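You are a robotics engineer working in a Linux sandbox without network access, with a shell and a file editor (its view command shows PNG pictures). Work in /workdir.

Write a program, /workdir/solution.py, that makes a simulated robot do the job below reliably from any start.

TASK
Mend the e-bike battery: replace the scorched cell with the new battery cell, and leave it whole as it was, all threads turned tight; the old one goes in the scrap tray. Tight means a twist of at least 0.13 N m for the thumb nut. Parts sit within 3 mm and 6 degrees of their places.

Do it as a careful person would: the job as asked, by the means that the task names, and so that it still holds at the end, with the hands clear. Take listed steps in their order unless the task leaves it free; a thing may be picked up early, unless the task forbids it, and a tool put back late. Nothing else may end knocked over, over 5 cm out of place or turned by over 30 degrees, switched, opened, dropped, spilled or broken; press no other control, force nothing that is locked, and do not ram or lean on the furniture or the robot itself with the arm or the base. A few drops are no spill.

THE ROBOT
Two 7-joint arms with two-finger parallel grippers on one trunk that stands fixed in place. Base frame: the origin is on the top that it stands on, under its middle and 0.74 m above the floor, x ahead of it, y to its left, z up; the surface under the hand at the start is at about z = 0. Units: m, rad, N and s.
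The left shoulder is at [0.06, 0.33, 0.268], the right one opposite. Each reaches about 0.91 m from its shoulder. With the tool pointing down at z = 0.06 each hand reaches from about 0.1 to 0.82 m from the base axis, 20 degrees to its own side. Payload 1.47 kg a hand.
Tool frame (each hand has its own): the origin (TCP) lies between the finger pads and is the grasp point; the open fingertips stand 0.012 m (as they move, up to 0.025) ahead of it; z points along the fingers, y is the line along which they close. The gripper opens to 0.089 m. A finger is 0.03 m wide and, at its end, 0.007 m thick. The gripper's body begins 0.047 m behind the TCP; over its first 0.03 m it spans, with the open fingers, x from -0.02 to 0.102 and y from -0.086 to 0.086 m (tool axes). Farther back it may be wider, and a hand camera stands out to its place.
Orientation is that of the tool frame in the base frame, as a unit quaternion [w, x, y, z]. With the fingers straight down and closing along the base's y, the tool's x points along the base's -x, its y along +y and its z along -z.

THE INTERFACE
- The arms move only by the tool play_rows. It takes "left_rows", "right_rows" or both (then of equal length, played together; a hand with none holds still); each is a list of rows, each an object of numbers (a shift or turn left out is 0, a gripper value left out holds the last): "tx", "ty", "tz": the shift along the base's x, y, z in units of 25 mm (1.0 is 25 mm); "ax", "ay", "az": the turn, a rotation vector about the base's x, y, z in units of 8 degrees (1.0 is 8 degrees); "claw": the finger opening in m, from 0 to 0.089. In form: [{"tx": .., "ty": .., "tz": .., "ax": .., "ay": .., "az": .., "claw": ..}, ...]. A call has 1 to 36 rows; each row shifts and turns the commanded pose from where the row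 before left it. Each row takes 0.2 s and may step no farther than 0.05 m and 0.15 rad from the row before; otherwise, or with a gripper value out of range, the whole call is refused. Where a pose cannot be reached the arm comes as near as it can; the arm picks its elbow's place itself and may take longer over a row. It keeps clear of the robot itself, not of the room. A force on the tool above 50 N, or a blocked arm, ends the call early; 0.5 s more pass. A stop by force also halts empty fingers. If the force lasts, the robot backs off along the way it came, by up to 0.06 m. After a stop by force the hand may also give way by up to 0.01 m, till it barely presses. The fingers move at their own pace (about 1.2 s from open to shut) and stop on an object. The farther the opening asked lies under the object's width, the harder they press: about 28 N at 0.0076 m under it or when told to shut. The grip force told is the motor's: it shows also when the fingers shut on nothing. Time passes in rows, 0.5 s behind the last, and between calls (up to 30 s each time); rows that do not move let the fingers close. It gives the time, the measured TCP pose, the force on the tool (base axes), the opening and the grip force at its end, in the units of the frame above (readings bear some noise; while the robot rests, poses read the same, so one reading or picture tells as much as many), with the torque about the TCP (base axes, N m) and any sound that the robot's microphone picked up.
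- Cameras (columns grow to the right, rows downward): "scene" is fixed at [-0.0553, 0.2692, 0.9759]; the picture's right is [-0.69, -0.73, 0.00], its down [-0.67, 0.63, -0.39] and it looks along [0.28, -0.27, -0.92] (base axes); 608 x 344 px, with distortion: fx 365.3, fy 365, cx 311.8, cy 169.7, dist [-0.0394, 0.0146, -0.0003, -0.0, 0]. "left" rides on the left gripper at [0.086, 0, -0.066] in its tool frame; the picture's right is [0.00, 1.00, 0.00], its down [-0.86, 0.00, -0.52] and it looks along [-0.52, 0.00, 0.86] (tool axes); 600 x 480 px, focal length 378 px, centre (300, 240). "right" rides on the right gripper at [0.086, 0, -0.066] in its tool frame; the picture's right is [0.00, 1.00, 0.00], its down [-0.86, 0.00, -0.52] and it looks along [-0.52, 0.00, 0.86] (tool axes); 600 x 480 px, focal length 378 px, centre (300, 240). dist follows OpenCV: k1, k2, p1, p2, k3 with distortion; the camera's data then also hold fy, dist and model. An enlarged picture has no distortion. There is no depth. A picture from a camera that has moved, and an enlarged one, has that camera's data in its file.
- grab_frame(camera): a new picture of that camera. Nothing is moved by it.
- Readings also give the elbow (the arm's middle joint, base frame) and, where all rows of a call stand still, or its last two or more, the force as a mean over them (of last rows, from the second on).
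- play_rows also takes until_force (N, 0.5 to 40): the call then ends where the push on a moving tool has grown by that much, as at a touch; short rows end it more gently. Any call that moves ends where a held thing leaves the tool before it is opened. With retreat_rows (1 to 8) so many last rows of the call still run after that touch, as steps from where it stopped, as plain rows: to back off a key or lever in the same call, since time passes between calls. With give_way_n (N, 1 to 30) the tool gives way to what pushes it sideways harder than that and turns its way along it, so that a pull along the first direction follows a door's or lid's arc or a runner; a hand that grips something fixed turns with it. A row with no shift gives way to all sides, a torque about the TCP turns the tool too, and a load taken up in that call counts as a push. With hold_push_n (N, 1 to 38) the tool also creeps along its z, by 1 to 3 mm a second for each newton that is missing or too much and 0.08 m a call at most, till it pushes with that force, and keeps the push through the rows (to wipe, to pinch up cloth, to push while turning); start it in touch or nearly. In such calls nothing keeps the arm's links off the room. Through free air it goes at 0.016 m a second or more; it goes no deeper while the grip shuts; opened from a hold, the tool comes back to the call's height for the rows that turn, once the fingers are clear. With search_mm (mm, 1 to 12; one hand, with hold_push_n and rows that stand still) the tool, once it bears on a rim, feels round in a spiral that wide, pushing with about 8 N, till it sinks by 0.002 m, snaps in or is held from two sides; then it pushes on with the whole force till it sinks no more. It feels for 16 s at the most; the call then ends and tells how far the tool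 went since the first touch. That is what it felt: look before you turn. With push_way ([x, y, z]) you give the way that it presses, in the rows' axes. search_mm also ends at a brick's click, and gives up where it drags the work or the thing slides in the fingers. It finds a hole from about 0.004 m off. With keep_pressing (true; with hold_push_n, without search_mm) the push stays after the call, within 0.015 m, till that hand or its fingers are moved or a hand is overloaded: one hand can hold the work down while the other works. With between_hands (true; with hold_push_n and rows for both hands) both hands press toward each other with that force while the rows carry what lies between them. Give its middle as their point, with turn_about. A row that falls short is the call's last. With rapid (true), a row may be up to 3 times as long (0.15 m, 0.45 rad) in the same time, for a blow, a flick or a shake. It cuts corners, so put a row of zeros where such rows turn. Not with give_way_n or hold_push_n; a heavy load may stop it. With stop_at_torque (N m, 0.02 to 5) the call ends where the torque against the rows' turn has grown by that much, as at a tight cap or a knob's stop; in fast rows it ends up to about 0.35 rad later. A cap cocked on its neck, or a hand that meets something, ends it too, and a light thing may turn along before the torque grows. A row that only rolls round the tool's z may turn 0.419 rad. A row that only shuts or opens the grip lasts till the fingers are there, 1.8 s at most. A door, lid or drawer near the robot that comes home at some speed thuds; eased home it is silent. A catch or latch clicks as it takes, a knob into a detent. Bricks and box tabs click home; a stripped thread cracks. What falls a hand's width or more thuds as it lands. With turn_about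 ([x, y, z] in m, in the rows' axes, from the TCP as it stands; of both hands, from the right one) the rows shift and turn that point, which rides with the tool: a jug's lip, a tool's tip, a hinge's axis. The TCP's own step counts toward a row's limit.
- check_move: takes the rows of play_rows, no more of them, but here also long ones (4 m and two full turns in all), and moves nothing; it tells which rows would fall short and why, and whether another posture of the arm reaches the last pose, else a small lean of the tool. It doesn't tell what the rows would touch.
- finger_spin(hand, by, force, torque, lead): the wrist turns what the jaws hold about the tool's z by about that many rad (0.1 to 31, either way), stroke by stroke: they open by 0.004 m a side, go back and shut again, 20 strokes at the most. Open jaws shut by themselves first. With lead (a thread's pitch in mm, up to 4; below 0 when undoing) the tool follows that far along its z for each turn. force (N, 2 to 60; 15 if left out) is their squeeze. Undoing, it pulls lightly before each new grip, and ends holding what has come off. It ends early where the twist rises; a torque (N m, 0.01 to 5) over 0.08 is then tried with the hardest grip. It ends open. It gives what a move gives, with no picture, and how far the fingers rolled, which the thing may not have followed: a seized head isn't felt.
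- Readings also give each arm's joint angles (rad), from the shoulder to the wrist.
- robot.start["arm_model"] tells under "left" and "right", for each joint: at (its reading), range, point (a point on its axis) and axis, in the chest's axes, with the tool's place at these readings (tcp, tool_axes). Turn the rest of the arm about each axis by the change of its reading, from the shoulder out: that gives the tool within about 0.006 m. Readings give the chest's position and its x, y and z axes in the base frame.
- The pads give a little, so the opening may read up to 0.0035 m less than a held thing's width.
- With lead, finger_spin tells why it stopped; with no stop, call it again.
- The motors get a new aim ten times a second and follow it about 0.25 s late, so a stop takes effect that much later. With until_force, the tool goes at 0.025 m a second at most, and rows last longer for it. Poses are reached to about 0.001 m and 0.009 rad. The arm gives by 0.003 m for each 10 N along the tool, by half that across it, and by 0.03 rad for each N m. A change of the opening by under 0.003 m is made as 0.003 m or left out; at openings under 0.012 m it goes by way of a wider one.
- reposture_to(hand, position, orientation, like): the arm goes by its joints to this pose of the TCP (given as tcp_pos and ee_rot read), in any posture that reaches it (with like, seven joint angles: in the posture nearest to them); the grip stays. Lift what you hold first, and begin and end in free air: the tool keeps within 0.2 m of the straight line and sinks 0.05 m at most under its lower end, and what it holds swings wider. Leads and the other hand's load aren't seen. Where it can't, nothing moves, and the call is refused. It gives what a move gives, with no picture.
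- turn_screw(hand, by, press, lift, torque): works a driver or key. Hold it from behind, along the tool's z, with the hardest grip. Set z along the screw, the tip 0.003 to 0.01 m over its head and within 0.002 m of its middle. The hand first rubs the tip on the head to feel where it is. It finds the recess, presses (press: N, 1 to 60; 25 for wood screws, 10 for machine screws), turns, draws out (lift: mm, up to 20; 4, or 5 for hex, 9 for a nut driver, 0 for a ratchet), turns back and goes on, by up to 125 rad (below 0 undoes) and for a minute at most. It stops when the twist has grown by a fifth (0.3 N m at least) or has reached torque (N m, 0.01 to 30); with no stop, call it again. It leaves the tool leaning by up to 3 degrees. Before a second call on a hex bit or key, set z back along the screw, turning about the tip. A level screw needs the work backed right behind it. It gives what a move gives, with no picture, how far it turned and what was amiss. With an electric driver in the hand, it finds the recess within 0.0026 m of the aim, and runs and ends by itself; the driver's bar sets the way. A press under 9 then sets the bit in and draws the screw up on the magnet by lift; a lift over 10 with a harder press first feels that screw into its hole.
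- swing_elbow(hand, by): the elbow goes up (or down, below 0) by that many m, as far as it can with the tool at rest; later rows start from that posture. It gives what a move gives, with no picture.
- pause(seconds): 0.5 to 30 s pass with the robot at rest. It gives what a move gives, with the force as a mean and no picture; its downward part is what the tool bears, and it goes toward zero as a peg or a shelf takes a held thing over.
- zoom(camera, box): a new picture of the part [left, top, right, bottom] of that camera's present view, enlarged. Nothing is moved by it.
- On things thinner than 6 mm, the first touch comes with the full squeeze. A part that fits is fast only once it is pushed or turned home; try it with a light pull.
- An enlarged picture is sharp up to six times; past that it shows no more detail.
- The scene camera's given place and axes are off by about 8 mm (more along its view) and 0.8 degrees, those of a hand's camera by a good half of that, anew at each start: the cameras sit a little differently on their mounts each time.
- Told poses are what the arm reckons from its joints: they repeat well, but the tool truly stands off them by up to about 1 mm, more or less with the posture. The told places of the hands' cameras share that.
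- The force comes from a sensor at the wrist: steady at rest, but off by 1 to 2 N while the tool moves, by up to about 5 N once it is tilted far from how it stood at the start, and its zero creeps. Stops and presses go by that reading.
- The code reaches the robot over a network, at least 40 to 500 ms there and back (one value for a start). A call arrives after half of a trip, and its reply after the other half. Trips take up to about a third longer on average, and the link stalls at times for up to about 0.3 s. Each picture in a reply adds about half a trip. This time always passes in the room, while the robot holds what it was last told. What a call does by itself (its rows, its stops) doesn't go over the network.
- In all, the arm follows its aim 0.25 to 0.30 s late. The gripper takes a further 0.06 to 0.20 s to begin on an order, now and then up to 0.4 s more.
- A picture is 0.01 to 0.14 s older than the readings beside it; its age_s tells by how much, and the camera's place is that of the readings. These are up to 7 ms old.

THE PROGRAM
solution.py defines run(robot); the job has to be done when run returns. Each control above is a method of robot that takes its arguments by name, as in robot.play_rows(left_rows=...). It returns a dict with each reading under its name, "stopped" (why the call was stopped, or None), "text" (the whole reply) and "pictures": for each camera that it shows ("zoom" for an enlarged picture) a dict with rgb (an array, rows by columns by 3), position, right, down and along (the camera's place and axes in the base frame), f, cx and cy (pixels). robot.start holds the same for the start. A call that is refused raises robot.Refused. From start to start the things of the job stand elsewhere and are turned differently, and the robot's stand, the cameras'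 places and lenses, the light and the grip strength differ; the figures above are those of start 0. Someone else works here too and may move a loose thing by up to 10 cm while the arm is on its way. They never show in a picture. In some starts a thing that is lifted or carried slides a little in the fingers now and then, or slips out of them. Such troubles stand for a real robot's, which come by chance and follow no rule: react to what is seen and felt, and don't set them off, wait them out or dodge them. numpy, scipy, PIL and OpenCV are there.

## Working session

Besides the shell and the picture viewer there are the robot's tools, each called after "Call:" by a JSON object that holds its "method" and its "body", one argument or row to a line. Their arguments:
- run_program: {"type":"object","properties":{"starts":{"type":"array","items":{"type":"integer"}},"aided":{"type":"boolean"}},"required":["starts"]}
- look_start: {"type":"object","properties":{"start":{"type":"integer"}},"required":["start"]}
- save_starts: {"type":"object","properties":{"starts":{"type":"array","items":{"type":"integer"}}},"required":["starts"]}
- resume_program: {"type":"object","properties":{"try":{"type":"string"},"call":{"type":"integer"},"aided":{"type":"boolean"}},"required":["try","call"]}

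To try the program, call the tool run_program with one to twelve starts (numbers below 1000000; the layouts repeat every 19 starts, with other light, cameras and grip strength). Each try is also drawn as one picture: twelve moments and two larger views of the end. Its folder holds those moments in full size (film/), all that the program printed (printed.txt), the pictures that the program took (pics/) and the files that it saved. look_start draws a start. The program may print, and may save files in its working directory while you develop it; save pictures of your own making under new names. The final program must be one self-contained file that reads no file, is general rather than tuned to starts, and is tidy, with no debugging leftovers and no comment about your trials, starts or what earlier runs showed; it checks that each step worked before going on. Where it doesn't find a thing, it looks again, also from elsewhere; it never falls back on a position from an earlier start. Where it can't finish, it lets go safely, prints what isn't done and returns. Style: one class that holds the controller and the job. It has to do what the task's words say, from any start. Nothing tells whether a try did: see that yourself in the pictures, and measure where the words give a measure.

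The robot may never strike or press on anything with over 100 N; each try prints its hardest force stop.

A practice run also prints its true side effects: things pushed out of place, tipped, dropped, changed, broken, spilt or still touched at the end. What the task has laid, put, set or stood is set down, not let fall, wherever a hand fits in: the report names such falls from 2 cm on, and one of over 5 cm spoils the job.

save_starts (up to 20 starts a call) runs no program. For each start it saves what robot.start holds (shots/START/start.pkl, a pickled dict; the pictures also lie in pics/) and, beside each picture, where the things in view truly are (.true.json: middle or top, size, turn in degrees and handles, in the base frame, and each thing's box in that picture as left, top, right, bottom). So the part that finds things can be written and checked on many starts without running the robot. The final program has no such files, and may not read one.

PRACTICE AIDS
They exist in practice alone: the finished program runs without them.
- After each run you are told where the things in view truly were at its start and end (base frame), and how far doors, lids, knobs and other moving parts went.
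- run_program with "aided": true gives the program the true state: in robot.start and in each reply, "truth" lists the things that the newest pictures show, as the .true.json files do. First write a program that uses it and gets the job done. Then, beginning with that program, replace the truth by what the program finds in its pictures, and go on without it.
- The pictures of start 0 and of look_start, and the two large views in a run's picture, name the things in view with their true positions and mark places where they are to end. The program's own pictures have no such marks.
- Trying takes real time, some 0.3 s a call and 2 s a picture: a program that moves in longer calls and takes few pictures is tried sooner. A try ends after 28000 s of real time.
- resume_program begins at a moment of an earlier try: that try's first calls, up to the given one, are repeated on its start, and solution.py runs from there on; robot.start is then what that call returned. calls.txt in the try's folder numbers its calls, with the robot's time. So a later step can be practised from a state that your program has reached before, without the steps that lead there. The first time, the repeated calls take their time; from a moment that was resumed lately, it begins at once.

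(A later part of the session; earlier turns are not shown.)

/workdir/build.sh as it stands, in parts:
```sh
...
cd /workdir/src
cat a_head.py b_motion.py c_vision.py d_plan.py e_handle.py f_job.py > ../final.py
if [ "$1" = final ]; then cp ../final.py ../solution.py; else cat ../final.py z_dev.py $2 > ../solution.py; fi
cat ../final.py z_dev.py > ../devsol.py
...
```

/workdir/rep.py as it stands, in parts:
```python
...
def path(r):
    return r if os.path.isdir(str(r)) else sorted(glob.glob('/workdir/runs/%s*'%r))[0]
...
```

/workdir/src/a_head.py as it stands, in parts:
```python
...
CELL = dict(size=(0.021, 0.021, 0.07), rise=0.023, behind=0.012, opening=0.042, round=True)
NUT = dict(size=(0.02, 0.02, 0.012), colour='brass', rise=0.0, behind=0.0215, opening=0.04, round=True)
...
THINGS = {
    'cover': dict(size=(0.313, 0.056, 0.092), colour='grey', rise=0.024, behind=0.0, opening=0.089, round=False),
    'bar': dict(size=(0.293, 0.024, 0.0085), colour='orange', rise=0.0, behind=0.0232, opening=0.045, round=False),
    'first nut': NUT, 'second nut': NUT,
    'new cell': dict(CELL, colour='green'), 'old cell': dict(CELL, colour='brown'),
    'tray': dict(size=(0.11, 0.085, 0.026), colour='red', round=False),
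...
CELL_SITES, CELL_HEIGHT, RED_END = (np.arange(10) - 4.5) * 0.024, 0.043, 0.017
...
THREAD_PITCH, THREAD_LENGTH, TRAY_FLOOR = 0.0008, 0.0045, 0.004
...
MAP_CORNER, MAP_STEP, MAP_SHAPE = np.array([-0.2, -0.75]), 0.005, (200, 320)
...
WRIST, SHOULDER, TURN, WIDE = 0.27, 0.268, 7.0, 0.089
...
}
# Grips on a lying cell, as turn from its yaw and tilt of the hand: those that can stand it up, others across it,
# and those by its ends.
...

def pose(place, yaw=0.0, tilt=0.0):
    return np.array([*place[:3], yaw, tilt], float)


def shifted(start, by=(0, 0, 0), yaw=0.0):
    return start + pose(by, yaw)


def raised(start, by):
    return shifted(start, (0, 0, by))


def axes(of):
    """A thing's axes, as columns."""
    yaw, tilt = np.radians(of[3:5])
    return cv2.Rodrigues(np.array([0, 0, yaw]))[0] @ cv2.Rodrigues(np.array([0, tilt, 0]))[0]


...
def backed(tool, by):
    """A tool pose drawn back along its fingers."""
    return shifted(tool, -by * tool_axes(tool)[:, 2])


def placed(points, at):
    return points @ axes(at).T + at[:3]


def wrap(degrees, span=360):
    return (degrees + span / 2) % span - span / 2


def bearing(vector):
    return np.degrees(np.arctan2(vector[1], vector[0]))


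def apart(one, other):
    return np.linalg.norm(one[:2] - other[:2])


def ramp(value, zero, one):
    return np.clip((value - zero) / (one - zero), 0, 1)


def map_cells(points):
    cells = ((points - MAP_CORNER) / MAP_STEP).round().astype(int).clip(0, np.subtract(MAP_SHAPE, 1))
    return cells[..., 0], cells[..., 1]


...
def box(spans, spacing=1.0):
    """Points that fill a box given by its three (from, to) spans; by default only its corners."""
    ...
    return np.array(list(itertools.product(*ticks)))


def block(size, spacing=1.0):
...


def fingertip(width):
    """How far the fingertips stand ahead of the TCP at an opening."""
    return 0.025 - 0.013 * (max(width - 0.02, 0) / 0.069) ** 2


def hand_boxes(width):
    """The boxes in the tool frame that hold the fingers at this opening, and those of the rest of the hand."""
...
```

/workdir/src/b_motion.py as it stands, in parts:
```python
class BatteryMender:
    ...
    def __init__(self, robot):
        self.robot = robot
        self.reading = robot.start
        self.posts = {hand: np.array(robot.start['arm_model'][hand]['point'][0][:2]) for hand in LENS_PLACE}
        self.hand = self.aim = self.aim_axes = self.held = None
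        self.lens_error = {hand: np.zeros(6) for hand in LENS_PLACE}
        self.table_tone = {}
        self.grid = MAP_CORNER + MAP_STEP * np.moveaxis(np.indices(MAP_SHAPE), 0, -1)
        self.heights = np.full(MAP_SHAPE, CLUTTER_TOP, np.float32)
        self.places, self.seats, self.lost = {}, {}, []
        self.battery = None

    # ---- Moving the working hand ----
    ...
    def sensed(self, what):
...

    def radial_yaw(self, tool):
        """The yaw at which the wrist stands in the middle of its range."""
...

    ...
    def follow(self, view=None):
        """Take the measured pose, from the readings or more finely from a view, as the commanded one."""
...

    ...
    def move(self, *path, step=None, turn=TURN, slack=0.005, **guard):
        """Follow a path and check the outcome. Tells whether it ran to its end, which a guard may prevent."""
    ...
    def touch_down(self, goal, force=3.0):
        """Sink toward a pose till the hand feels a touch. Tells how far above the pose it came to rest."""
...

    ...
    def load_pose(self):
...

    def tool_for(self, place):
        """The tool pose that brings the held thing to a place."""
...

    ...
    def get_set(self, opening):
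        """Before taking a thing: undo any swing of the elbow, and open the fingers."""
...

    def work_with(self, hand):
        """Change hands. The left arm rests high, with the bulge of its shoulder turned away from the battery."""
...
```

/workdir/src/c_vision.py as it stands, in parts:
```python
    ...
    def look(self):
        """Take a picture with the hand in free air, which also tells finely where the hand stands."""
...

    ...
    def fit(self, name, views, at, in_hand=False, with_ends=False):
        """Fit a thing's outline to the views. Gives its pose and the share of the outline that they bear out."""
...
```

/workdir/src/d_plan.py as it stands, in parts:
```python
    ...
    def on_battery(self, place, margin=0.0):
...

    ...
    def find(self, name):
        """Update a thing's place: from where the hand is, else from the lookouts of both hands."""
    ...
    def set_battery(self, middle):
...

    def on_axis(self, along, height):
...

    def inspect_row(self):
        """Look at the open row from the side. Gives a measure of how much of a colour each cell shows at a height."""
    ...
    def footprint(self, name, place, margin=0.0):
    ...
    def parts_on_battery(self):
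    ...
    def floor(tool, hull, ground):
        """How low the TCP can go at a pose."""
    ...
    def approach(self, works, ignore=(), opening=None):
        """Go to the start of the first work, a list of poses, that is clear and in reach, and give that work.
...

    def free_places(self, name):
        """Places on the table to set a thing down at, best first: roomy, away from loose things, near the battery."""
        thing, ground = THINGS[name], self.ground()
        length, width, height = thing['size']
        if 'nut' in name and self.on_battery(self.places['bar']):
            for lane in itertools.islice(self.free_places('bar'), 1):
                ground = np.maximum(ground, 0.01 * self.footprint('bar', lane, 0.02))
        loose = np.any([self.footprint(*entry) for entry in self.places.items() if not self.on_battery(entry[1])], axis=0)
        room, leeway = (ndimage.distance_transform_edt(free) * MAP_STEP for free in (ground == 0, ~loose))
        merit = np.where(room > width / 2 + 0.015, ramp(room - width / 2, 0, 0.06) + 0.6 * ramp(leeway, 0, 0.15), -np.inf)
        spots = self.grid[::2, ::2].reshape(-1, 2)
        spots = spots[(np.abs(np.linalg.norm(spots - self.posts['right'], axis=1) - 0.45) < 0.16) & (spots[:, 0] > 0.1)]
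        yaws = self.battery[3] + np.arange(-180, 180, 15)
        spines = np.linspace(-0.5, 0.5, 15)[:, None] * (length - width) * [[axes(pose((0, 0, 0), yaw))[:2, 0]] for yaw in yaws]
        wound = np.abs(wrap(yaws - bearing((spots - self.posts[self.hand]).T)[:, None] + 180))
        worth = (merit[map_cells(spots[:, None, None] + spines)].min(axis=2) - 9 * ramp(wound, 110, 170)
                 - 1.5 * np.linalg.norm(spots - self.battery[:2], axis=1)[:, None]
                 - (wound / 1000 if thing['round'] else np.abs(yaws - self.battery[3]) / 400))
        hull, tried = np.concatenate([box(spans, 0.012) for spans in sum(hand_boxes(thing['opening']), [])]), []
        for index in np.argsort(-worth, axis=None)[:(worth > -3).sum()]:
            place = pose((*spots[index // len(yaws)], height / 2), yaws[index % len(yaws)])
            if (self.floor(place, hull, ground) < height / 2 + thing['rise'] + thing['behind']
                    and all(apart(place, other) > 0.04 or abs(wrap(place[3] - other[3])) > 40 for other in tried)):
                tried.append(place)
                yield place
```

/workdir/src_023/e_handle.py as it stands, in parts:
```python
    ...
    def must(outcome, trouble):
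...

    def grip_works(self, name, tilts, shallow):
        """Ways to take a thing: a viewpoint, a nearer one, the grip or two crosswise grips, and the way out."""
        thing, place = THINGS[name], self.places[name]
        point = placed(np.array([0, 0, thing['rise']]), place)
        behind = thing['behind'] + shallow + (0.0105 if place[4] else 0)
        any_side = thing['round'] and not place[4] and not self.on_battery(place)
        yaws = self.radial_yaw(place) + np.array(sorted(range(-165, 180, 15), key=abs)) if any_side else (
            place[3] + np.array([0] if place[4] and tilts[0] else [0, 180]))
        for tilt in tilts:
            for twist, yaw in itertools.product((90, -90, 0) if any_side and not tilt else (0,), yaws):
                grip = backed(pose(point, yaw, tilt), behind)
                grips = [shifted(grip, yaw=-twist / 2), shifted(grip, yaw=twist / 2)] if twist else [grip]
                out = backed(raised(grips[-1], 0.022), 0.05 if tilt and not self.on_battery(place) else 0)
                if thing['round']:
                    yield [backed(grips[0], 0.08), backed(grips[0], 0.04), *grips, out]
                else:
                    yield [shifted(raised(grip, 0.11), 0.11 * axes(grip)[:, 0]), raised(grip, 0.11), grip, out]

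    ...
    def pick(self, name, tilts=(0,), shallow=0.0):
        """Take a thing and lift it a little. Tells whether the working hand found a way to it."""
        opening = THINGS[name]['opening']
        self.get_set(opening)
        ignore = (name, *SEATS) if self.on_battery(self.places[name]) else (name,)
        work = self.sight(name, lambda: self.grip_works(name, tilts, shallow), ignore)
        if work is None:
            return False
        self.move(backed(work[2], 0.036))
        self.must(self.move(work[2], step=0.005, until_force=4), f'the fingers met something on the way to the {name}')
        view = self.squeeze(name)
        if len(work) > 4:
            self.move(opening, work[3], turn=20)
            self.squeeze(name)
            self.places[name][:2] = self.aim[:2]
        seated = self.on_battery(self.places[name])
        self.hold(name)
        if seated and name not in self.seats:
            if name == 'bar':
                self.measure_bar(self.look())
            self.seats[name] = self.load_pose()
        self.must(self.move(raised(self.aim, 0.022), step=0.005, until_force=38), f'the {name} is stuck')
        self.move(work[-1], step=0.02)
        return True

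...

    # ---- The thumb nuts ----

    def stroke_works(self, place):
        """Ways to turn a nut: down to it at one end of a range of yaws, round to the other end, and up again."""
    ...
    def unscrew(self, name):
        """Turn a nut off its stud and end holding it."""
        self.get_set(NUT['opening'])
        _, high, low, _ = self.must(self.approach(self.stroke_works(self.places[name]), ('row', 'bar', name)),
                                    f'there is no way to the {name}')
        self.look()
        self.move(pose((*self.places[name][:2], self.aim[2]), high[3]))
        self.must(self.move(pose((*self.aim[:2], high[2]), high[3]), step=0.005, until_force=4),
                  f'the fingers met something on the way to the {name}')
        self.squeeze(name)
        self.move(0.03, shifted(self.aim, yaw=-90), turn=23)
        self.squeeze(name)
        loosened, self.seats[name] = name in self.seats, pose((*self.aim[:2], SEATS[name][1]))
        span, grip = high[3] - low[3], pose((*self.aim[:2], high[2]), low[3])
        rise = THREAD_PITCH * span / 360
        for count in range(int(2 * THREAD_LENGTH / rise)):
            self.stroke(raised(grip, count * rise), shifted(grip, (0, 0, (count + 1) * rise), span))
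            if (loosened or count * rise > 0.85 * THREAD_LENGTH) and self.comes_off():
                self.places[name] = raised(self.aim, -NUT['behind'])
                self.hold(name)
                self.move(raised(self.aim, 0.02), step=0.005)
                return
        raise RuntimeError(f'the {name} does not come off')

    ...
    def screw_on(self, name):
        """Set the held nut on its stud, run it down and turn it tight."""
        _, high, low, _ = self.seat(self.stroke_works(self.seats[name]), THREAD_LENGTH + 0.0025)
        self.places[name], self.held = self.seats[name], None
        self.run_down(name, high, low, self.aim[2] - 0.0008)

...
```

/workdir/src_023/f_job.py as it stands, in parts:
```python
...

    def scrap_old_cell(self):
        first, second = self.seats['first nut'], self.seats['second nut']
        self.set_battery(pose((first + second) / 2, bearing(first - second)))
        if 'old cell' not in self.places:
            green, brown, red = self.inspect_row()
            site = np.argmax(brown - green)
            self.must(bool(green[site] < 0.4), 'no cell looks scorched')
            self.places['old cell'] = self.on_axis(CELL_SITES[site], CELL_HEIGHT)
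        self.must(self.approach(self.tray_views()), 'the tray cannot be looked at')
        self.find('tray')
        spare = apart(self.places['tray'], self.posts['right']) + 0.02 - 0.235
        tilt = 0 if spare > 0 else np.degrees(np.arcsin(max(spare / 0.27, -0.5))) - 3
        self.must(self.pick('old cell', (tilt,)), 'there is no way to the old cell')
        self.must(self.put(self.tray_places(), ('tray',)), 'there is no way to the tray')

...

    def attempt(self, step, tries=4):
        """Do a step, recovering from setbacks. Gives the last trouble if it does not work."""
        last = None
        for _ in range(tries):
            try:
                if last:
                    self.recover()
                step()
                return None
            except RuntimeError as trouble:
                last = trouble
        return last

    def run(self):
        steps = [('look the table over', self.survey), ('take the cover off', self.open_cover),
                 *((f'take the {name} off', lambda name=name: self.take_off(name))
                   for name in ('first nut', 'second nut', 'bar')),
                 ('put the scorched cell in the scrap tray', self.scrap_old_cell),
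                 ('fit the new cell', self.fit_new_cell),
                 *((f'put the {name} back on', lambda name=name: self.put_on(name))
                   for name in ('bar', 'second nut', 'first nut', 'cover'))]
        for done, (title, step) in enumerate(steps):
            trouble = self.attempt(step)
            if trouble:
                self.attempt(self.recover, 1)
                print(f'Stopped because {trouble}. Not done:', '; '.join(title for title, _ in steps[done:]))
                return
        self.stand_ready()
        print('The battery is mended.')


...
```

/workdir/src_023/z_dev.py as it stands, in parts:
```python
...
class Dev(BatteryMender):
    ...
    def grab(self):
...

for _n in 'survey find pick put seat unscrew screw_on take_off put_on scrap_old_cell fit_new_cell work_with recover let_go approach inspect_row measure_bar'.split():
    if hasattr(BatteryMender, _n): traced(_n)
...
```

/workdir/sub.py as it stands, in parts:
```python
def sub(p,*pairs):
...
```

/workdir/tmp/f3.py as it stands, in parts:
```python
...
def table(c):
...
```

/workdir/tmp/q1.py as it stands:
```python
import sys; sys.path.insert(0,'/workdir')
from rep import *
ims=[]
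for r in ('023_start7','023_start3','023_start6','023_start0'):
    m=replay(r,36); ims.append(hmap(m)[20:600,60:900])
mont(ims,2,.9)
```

```bash
cd /workdir; cat > tmp/ed.py <<'E'
import sys; sys.path.insert(0,'/workdir')
from sub import sub
sub('a_head.py',"""def fingertip(width):""","""def filled(boxes):
    return np.concatenate([box(spans, 0.012) for spans in boxes])


def fingertip(width):""")
sub('b_motion.py',"        self.battery = None\n","        self.battery = self.site = None\n")

s=open('src/d_plan.py').read()
i=s.index('    def free_places(')
s=s[:i]+'''    def free_places(self, name, tilt=0.0):
        """Places on the table to set a thing down at, best first: roomy, away from loose things and not far off."""
        thing, ground = THINGS[name], self.ground()
        length, width, height = np.ptp(placed(block(thing['size']), pose((0, 0, 0), 0, tilt)), axis=0)
        if 'nut' in name and self.on_battery(self.places['bar']):
            for lane in itertools.islice(self.free_places('bar'), 1):
                ground = np.maximum(ground, 0.01 * self.footprint('bar', lane, 0.02))
        loose = np.any([self.footprint(*entry) for entry in self.places.items() if not self.on_battery(entry[1])], axis=0)
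        room, leeway = (ndimage.distance_transform_edt(free) * MAP_STEP for free in (ground == 0, ~loose))
        merit = np.where(room > width / 2 + 0.015, ramp(room - width / 2, 0, 0.06) + 0.6 * ramp(leeway, 0, 0.15), -np.inf)
        spots = self.grid[::2, ::2].reshape(-1, 2)
        spots = spots[(np.abs(np.linalg.norm(spots - self.posts['right'], axis=1) - 0.45) < 0.16) & (spots[:, 0] > 0.1)
                      & (np.linalg.norm(spots - self.posts['left'], axis=1) > 0.23)]
        yaws = self.battery[3] + np.arange(-180, 180, 15)
        spines = np.linspace(-0.5, 0.5, 15)[:, None] * (length - width) * [[axes(pose((0, 0, 0), yaw))[:2, 0]] for yaw in yaws]
        wrists = spots[:, None] - self.posts[self.hand] + [
            backed(self.tool_for(pose((0, 0, 0), yaw, tilt)), WRIST)[:2] for yaw in yaws]
        wound = np.abs(wrap(yaws - self.held['twist'] - bearing(np.moveaxis(wrists, -1, 0)) + 180))
        askew = np.abs(wound - 90 * bool(tilt) if thing['round'] else yaws - self.battery[3])
        worth = (merit[map_cells(spots[:, None, None] + spines)].min(axis=2) - 9 * ramp(wound, 110, 170) - askew / 400
                 - 9 * ramp(np.abs(np.linalg.norm(wrists, axis=2) - 0.45), 0.17, 0.23)
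                 - 0.75 * sum(np.linalg.norm(spots - end[:2], axis=1) for end in (self.battery, self.aim))[:, None])
        hull, tried = filled(sum(hand_boxes(thing['opening']), [])), []
        for index in np.argsort(-worth, axis=None)[:(worth > -3).sum()]:
            place = pose((*spots[index // len(yaws)], height / 2), yaws[index % len(yaws)], tilt)
            if (self.floor(pose(place, place[3]), hull, ground) < (0.028 if tilt else height / 2 + thing['rise'] + thing['behind'])
                    and all(apart(place, other) > 0.04 or abs(wrap(place[3] - other[3])) > 40 for other in tried)):
                tried.append(place)
                yield place

'''
open('src/d_plan.py','w').write(s)

s=open('src/e_handle.py').read()
i=s.index('    def grip_works('); j=s.index('    # ---- The thumb nuts')
s=s[:i]+'''    def upright_grips(self, name, tilts=(0,), shallow=0.0):
        """Grips on a thing that stands. A loose round one is gripped twice, crosswise, which centres it."""
        thing, place = THINGS[name], self.places[name]
        any_side = thing['round'] and not self.on_battery(place)
        yaws = self.radial_yaw(place) + np.array(sorted(range(-165, 180, 15), key=abs)) if any_side else (
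            place[3] + np.array([0, 180]))
        for tilt in tilts:
            for twist, yaw in itertools.product((90, -90, 0) if any_side and not tilt else (0,), yaws):
                grip = backed(pose(raised(place, thing['rise']), yaw, tilt), thing['behind'] + shallow)
                yield [shifted(grip, yaw=-twist / 2), shifted(grip, yaw=twist / 2)] if twist else [grip]

    def lying_grips(self, name, ways, points):
        """Grips on a lying cell at points in its own frame, with the fingers just clear of the table."""
        place = self.places[name]
        for (turn, tilt), point in itertools.product(ways, points):
            tip, lean = fingertip(CELL['size'][2 if turn % 180 else 1]), np.radians(abs(tilt))
            height = 0.004 + tip * np.cos(lean) + 0.017 * np.sin(lean)
            yield [pose((*placed(np.array(point), place)[:2], height), place[3] + turn, tilt)]

    def grip_work(self, name, grips):
        """The poses for taking a thing: a viewpoint, a nearer one, the grips, and the way out."""
        first, last = grips[0], grips[-1]
        out = backed(raised(last, 0.022), 0.05 if last[4] and not self.on_battery(last) else 0)
        if THINGS[name]['round']:
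            return [backed(first, 0.08), backed(first, 0.04), *grips, out]
        return [shifted(raised(first, 0.11), 0.11 * axes(first)[:, 0]), raised(first, 0.11), *grips, out]

    def sight(self, name, grips):
        """Come up to a thing for one of the grips, looking twice on the way. Gives the work, aimed anew."""
        for _ in range(5):
            before = self.places[name]
            ignore = self.parts_on_battery() if self.on_battery(before) else (name,)
            work = self.approach((self.grip_work(name, some) for some in grips()), ignore)
            if work is None or THINGS[name]['round'] and self.on_battery(before):
                return work
            viewpoint = self.aim
            self.find(name)
            change = self.places[name] - before
            self.must(bool(abs(change[4]) < 45), f'the {name} does not lie as it did')
            change[3:] *= [bool(before[4]) or not THINGS[name]['round'], 0]
            if np.abs(change[:3]).max() > 0.005 or abs(change[3]) > 2.5 or apart(self.aim, viewpoint) > 0.01:
                continue
            work = [tool + change for tool in work]
            self.move(work[1])
            place, share = self.fit(name, [self.look()], self.places[name])
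            if share > 0.4 and apart(place, self.places[name]) < 0.006:
                return work
        raise RuntimeError(f'the {name} does not stay in sight')

    def squeeze(self, name):
        """Shut the fingers on a thing, and give way to it if it is fixed."""
        widths = THINGS[name]['size'][1:] if self.places[name][4] else THINGS[name]['size'][1]
        self.move(0.0)
        self.must(bool(np.abs(self.sensed('grip_width') - widths).min() < 0.004), f'the fingers missed the {name}')
        if self.on_battery(self.places[name]):
            across = self.aim_axes[:, 1]
            self.move(shifted(self.aim, across * ((self.grab()['tcp'] - self.aim[:3]) @ across)))

    def hold(self, name, opening):
        """Note how the thing that the fingers are shut on sits in the hand. A twist means a grip by its ends."""
        place = self.places.pop(name)
        turn = wrap(place[3] - self.aim[3])
        twist = 90 * np.sign(turn) if place[4] and abs(abs(turn) - 90) < 45 else 0
        flipped = abs(turn) > 90 and not twist
        self.held = dict(name=name, offset=(place[:3] - self.aim[:3]) @ self.aim_axes * [1, 0, 1], twist=twist,
                         tilt=self.aim[4] - (-place[4] if flipped else place[4]), opening=opening,
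                         width=float(self.sensed('grip_width')))
        if flipped and name in self.seats and not THINGS[name]['round']:
            self.seats[name] = shifted(self.seats[name], yaw=180)

    def measure_bar(self, view):
        """Measure by its plates how the bar sits in the hand."""
        place, share = self.fit('bar', [view], self.load_pose(), in_hand=True)
        self.must(bool(share > 0.5), 'the bar sits askew in the hand')
        self.held.update(offset=(place[:3] - self.aim[:3]) @ self.aim_axes * [1, 0, 1], tilt=self.aim[4] - place[4])

    def pick(self, name, grips=None, opening=None):
        """Take a thing and lift it a little. Tells whether the working hand found a way to it."""
        opening = opening or THINGS[name]['opening']
        self.get_set(opening)
        work = self.sight(name, grips or (lambda: self.upright_grips(name)))
        if work is None:
            return False
        self.move(backed(work[2], 0.036))
        self.must(self.move(work[2], step=0.005, until_force=4), f'the fingers met something on the way to the {name}')
        self.squeeze(name)
        if len(work) > 4:
            self.move(opening, work[3], turn=20)
            self.squeeze(name)
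            self.places[name][:2] = self.aim[:2]
        seated = self.on_battery(self.places[name])
        self.hold(name, opening)
        if seated and name not in self.seats:
            if name == 'bar':
                self.measure_bar(self.look())
            self.seats[name] = self.load_pose()
        self.must(self.move(raised(self.aim, 0.022), step=0.005, until_force=38), f'the {name} is stuck')
        self.move(work[-1], step=0.02)
        return True

    def fetch(self, name, tilt=0.0):
        """Take a cell with whichever hand and grip get at it, the plainest first."""
        if self.places[name][4]:
            styles = [(functools.partial(self.lying_grips, name, *style), opening) for *style, opening in LYING_GRIPS]
            choices = itertools.product(('right', 'left'), styles)
        else:
            tilts = dict.fromkeys((tilt, 0, -15, 15, 30, -30, 45, -45))
            choices = [(hand, (functools.partial(self.upright_grips, name, tilts, shallow), None))
                       for hand, shallow in (('right', 0), ('left', 0), ('left', 0.005), ('right', 0.005))]
        for hand, style in choices:
            self.work_with(hand)
            if self.pick(name, *style):
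                return
        raise RuntimeError(f'there is no way to the {name}')

    def let_go(self):
        """Open the fingers where they are and draw back."""
        name, opening = self.held['name'], self.held['opening']
        self.places[name], self.held = self.load_pose(), None
        self.places[name][4] = 90 * round(self.places[name][4] / 90)
        self.move(opening)
        self.move(backed(self.aim, 0.08 if THINGS[name]['round'] else 0.11), slack=0.05)

    def put(self, places, ignore=()):
        """Set the held thing down at the first of the places that the hand gets to. Tells whether there was one."""
        goals = (self.tool_for(place) for place in places)
        works = ([raised(goal, 0.035 if ignore else 0.02), goal, backed(goal, 0.08), goal] for goal in goals)
        work = self.approach(works, ignore, self.held['opening'])
        if work is None:
            return False
        if self.touch_down(work[1]) > 0.003:
            self.touch_down(work[1], 8)
        self.let_go()
        return True

    def put_aside(self):
        """Set the held thing down on the table: upright, or a cell that was taken lying once more on its side."""
        name, lean = self.held['name'], self.held['tilt']
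        tilts = [0] * (-50 < lean < 95 and not self.held['twist']) + [-90 * np.sign(lean)] * (abs(lean) > 25)
        self.must(any(self.put(itertools.islice(self.free_places(name, tilt), 80)) for tilt in tilts),
                  f'there is no room for the {name}')
        self.find(name)

    def seat(self, works, slack):
        """Lower the held part into its seat, feeling round for it if it stands higher than slack.

        Gives the work that was used, or None if the hand found no way to the seat.
        """
        name = self.held['name']
        work = self.approach(works, self.parts_on_battery(), self.held['opening'])
        if work is None:
            return None
        view = self.look()
        if name == 'bar':
            self.measure_bar(view)
        goal = self.tool_for(pose(self.seats[name], work[0][3]))
        self.move(pose((*goal[:2], self.aim[2]), *goal[3:]))
        if self.touch_down(goal) > slack:
            self.move(*[None] * 3, slack=1, hold_push_n=8, search_mm=5, push_way=[0, 0, -1])
            self.follow()
            if self.aim[2] - goal[2] > slack:
                self.move(pose((*self.aim[:2], work[0][2]), *self.aim[3:]), step=0.01)
                raise RuntimeError(f'the {name} does not go into its seat')
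        return work

    def press_home(self):
        """Push the held cover down till it snaps in."""
        self.move(raised(self.aim, -0.03), step=0.003, slack=1, until_force=33)
        self.follow()
        self.must('snap' in self.reading['text'] or bool(self.load_pose()[2] < self.seats['cover'][2] + 0.0013),
                  'the cover does not snap in')

    def over_seat(self, yaw=None):
        """The poses of the hand with the held part just clear of the battery, and in its seat."""
        name = self.held['name']
        seat = self.seats[name] if yaw is None else pose(self.seats[name], yaw)
        goal = self.tool_for(seat)
        return [raised(goal, (0.093 if 'cell' in name else 0.114) - seat[2] + THINGS[name]['size'][2] / 2), goal]

'''+s[j:]
open('src/e_handle.py','w').write(s)
sub('e_handle.py',
"self.approach(self.stroke_works(self.places[name]), ('row', 'bar', name)),","self.approach(self.stroke_works(self.places[name]), self.parts_on_battery()),",
"                self.hold(name)\n","                self.hold(name, NUT['opening'])\n",
"""        _, high, low, _ = self.seat(self.stroke_works(self.seats[name]), THREAD_LENGTH + 0.0025)
""","""        _, high, low, _ = self.must(self.seat(self.stroke_works(self.seats[name]), THREAD_LENGTH + 0.0025),
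                                    f'there is no way to the stud of the {name}')
""")
s=open('src/a_head.py').read()
i=s.index('# Grips on a lying'); j=s.index('def pose(')
s=s[:i]+'''# Grips on a lying cell: those that can stand it up, others across it, and those by its ends. Each kind gives the
# hand's turns from the cell's yaw with its tilts, the grip points in the cell's frame, and the finger opening.
LYING_GRIPS = (
    (((0, -15), (180, 45), (180, 60), (0, 0)), ((0, 0, 0.02),), 0.034),
    ([(turn, tilt) for tilt in (0, 15, -15, 30, 45) for turn in (0, 180)], [(0, 0, z) for z in (0, 0.02, -0.02)], 0.034),
    ([(turn, tilt) for tilt in (0, 15, -15, 30, 45) for turn in (90, -90)], [(0, y, 0) for y in (0, 0.013, -0.013)], WIDE),
)


'''+s[j:]
open('src/a_head.py','w').write(s)

s=open('src/f_job.py').read()
i=s.index('    def scrap_old_cell('); j=s.index('    def attempt(')
s=s[:i]+'''    def bring(self, name, deliver, tilt=0.0):
        """Take a cell and deliver it. Till the grip suits that, set it down on the table and take it anew."""
        for _ in range(4):
            self.fetch(name, tilt)
            if abs(self.held['tilt']) < 50 and not self.held['twist'] and deliver():
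                return
            self.put_aside()
        raise RuntimeError(f'the {name} cannot be brought to its place')

    def find_old_cell(self):
        first, second = self.seats['first nut'], self.seats['second nut']
        self.set_battery(pose((first + second) / 2, bearing(first - second)))
        share = self.inspect_row()
        green, brown = share('green', 0.036, 0.054), share('brown', 0.036, 0.054)
        self.site = np.argmax(brown - green)
        self.must(bool(green[self.site] < 0.4), 'no cell looks scorched')
        self.must(bool(share('red', 0.066, 0.073)[self.site] > 0.4), 'the new cell would have to go in upside down')
        self.places['old cell'] = self.on_axis(CELL_SITES[self.site], CELL_HEIGHT)

    def scrap_old_cell(self):
        self.find_tray()
        if apart(self.places['old cell'], self.places['tray']) > 0.04:
            spare = apart(self.places['tray'], self.posts['right']) + 0.02 - 0.235
            tilt = 0 if spare > 0 else np.degrees(np.arcsin(max(spare / WRIST, -0.5))) - 3
            self.bring('old cell', lambda: self.put(self.tray_places(), ('tray',)), tilt)
            before = self.places['tray']
            self.find_tray()
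            if apart(before, self.places['tray']) > 0.012:
                self.find('old cell')
                self.must(bool(apart(self.places['old cell'], self.places['tray']) < 0.04), 'the tray was moved')

    def find_tray(self):
        self.work_with('right')
        self.move(WIDE)
        tray = self.places['tray']
        away = pose((*(tray[:2] - self.posts['right']), 0)) / apart(tray, self.posts['right'])
        self.approach([pose((*(tray + out * away)[:2], 0.2), self.radial_yaw(tray) + off, tilt)]
                      for out, tilt, off in itertools.product((0, 0.06, 0.12), (0, -15), (0, 45, -45)))
        self.find('tray')

    def tray_places(self):
        tray = self.places['tray']
        away = (tray[:2] - self.posts['right']) / apart(tray, self.posts['right'])
        for out, off in itertools.product((0, 0.012, 0.022), sorted(range(-180, 180, 30), key=abs)):
            yield pose((*(tray[:2] + out * away), TRAY_FLOOR + CELL['size'][2] / 2), self.radial_yaw(tray) + off)

    def fit_new_cell(self):
        name = 'new cell'
        self.seats[name] = self.seats['old cell']
        if not self.on_battery(self.places[name]) or self.places[name][2] > CELL_HEIGHT + 0.005:
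            self.bring(name, lambda: self.seat((self.over_seat(self.battery[3] + flip) for flip in (0, 180)), 0.008))
            self.let_go()
        self.find(name)
        self.must(bool(self.on_battery(self.places[name]) and self.places[name][2] < CELL_HEIGHT + 0.005),
                  'the new cell is not in its seat')

    def put_on(self, name):
        self.must(self.pick(name), f'there is no way to the {name}')
        if 'nut' in name:
            self.screw_on(name)
        else:
            self.must(self.seat([self.over_seat()], 0.0045 if name == 'cover' else 0.003),
                      f'there is no way to the seat of the {name}')
            if name == 'cover':
                self.press_home()
            self.let_go()

    def recover(self):
        """After a setback: set down what is held, or open the fingers and draw back. Look for what was lost."""
        if self.held:
            self.put_aside()
        else:
            self.move(min(max(0.04, float(self.sensed('grip_width')) + 0.01), WIDE), slack=0.1)
            self.move(backed(self.aim, np.clip(0.16 - self.aim[2], 0, 0.08)), slack=0.1)
        while self.lost:
            self.find(self.lost[-1])
            self.lost.pop()

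'''+s[j:]
open('src/f_job.py','w').write(s)
sub('f_job.py',"""                 ('put the scorched cell in""","""                 ('find the scorched cell', self.find_old_cell),
                 ('put the scorched cell in""","tries=4","tries=5")
sub('z_dev.py',"inspect_row measure_bar'","inspect_row measure_bar fetch find_old_cell cell_in_seat put_aside'")
E
python tmp/ed.py && ./build.sh && python tmp/q1.py
```

```text
1196 final.py
```

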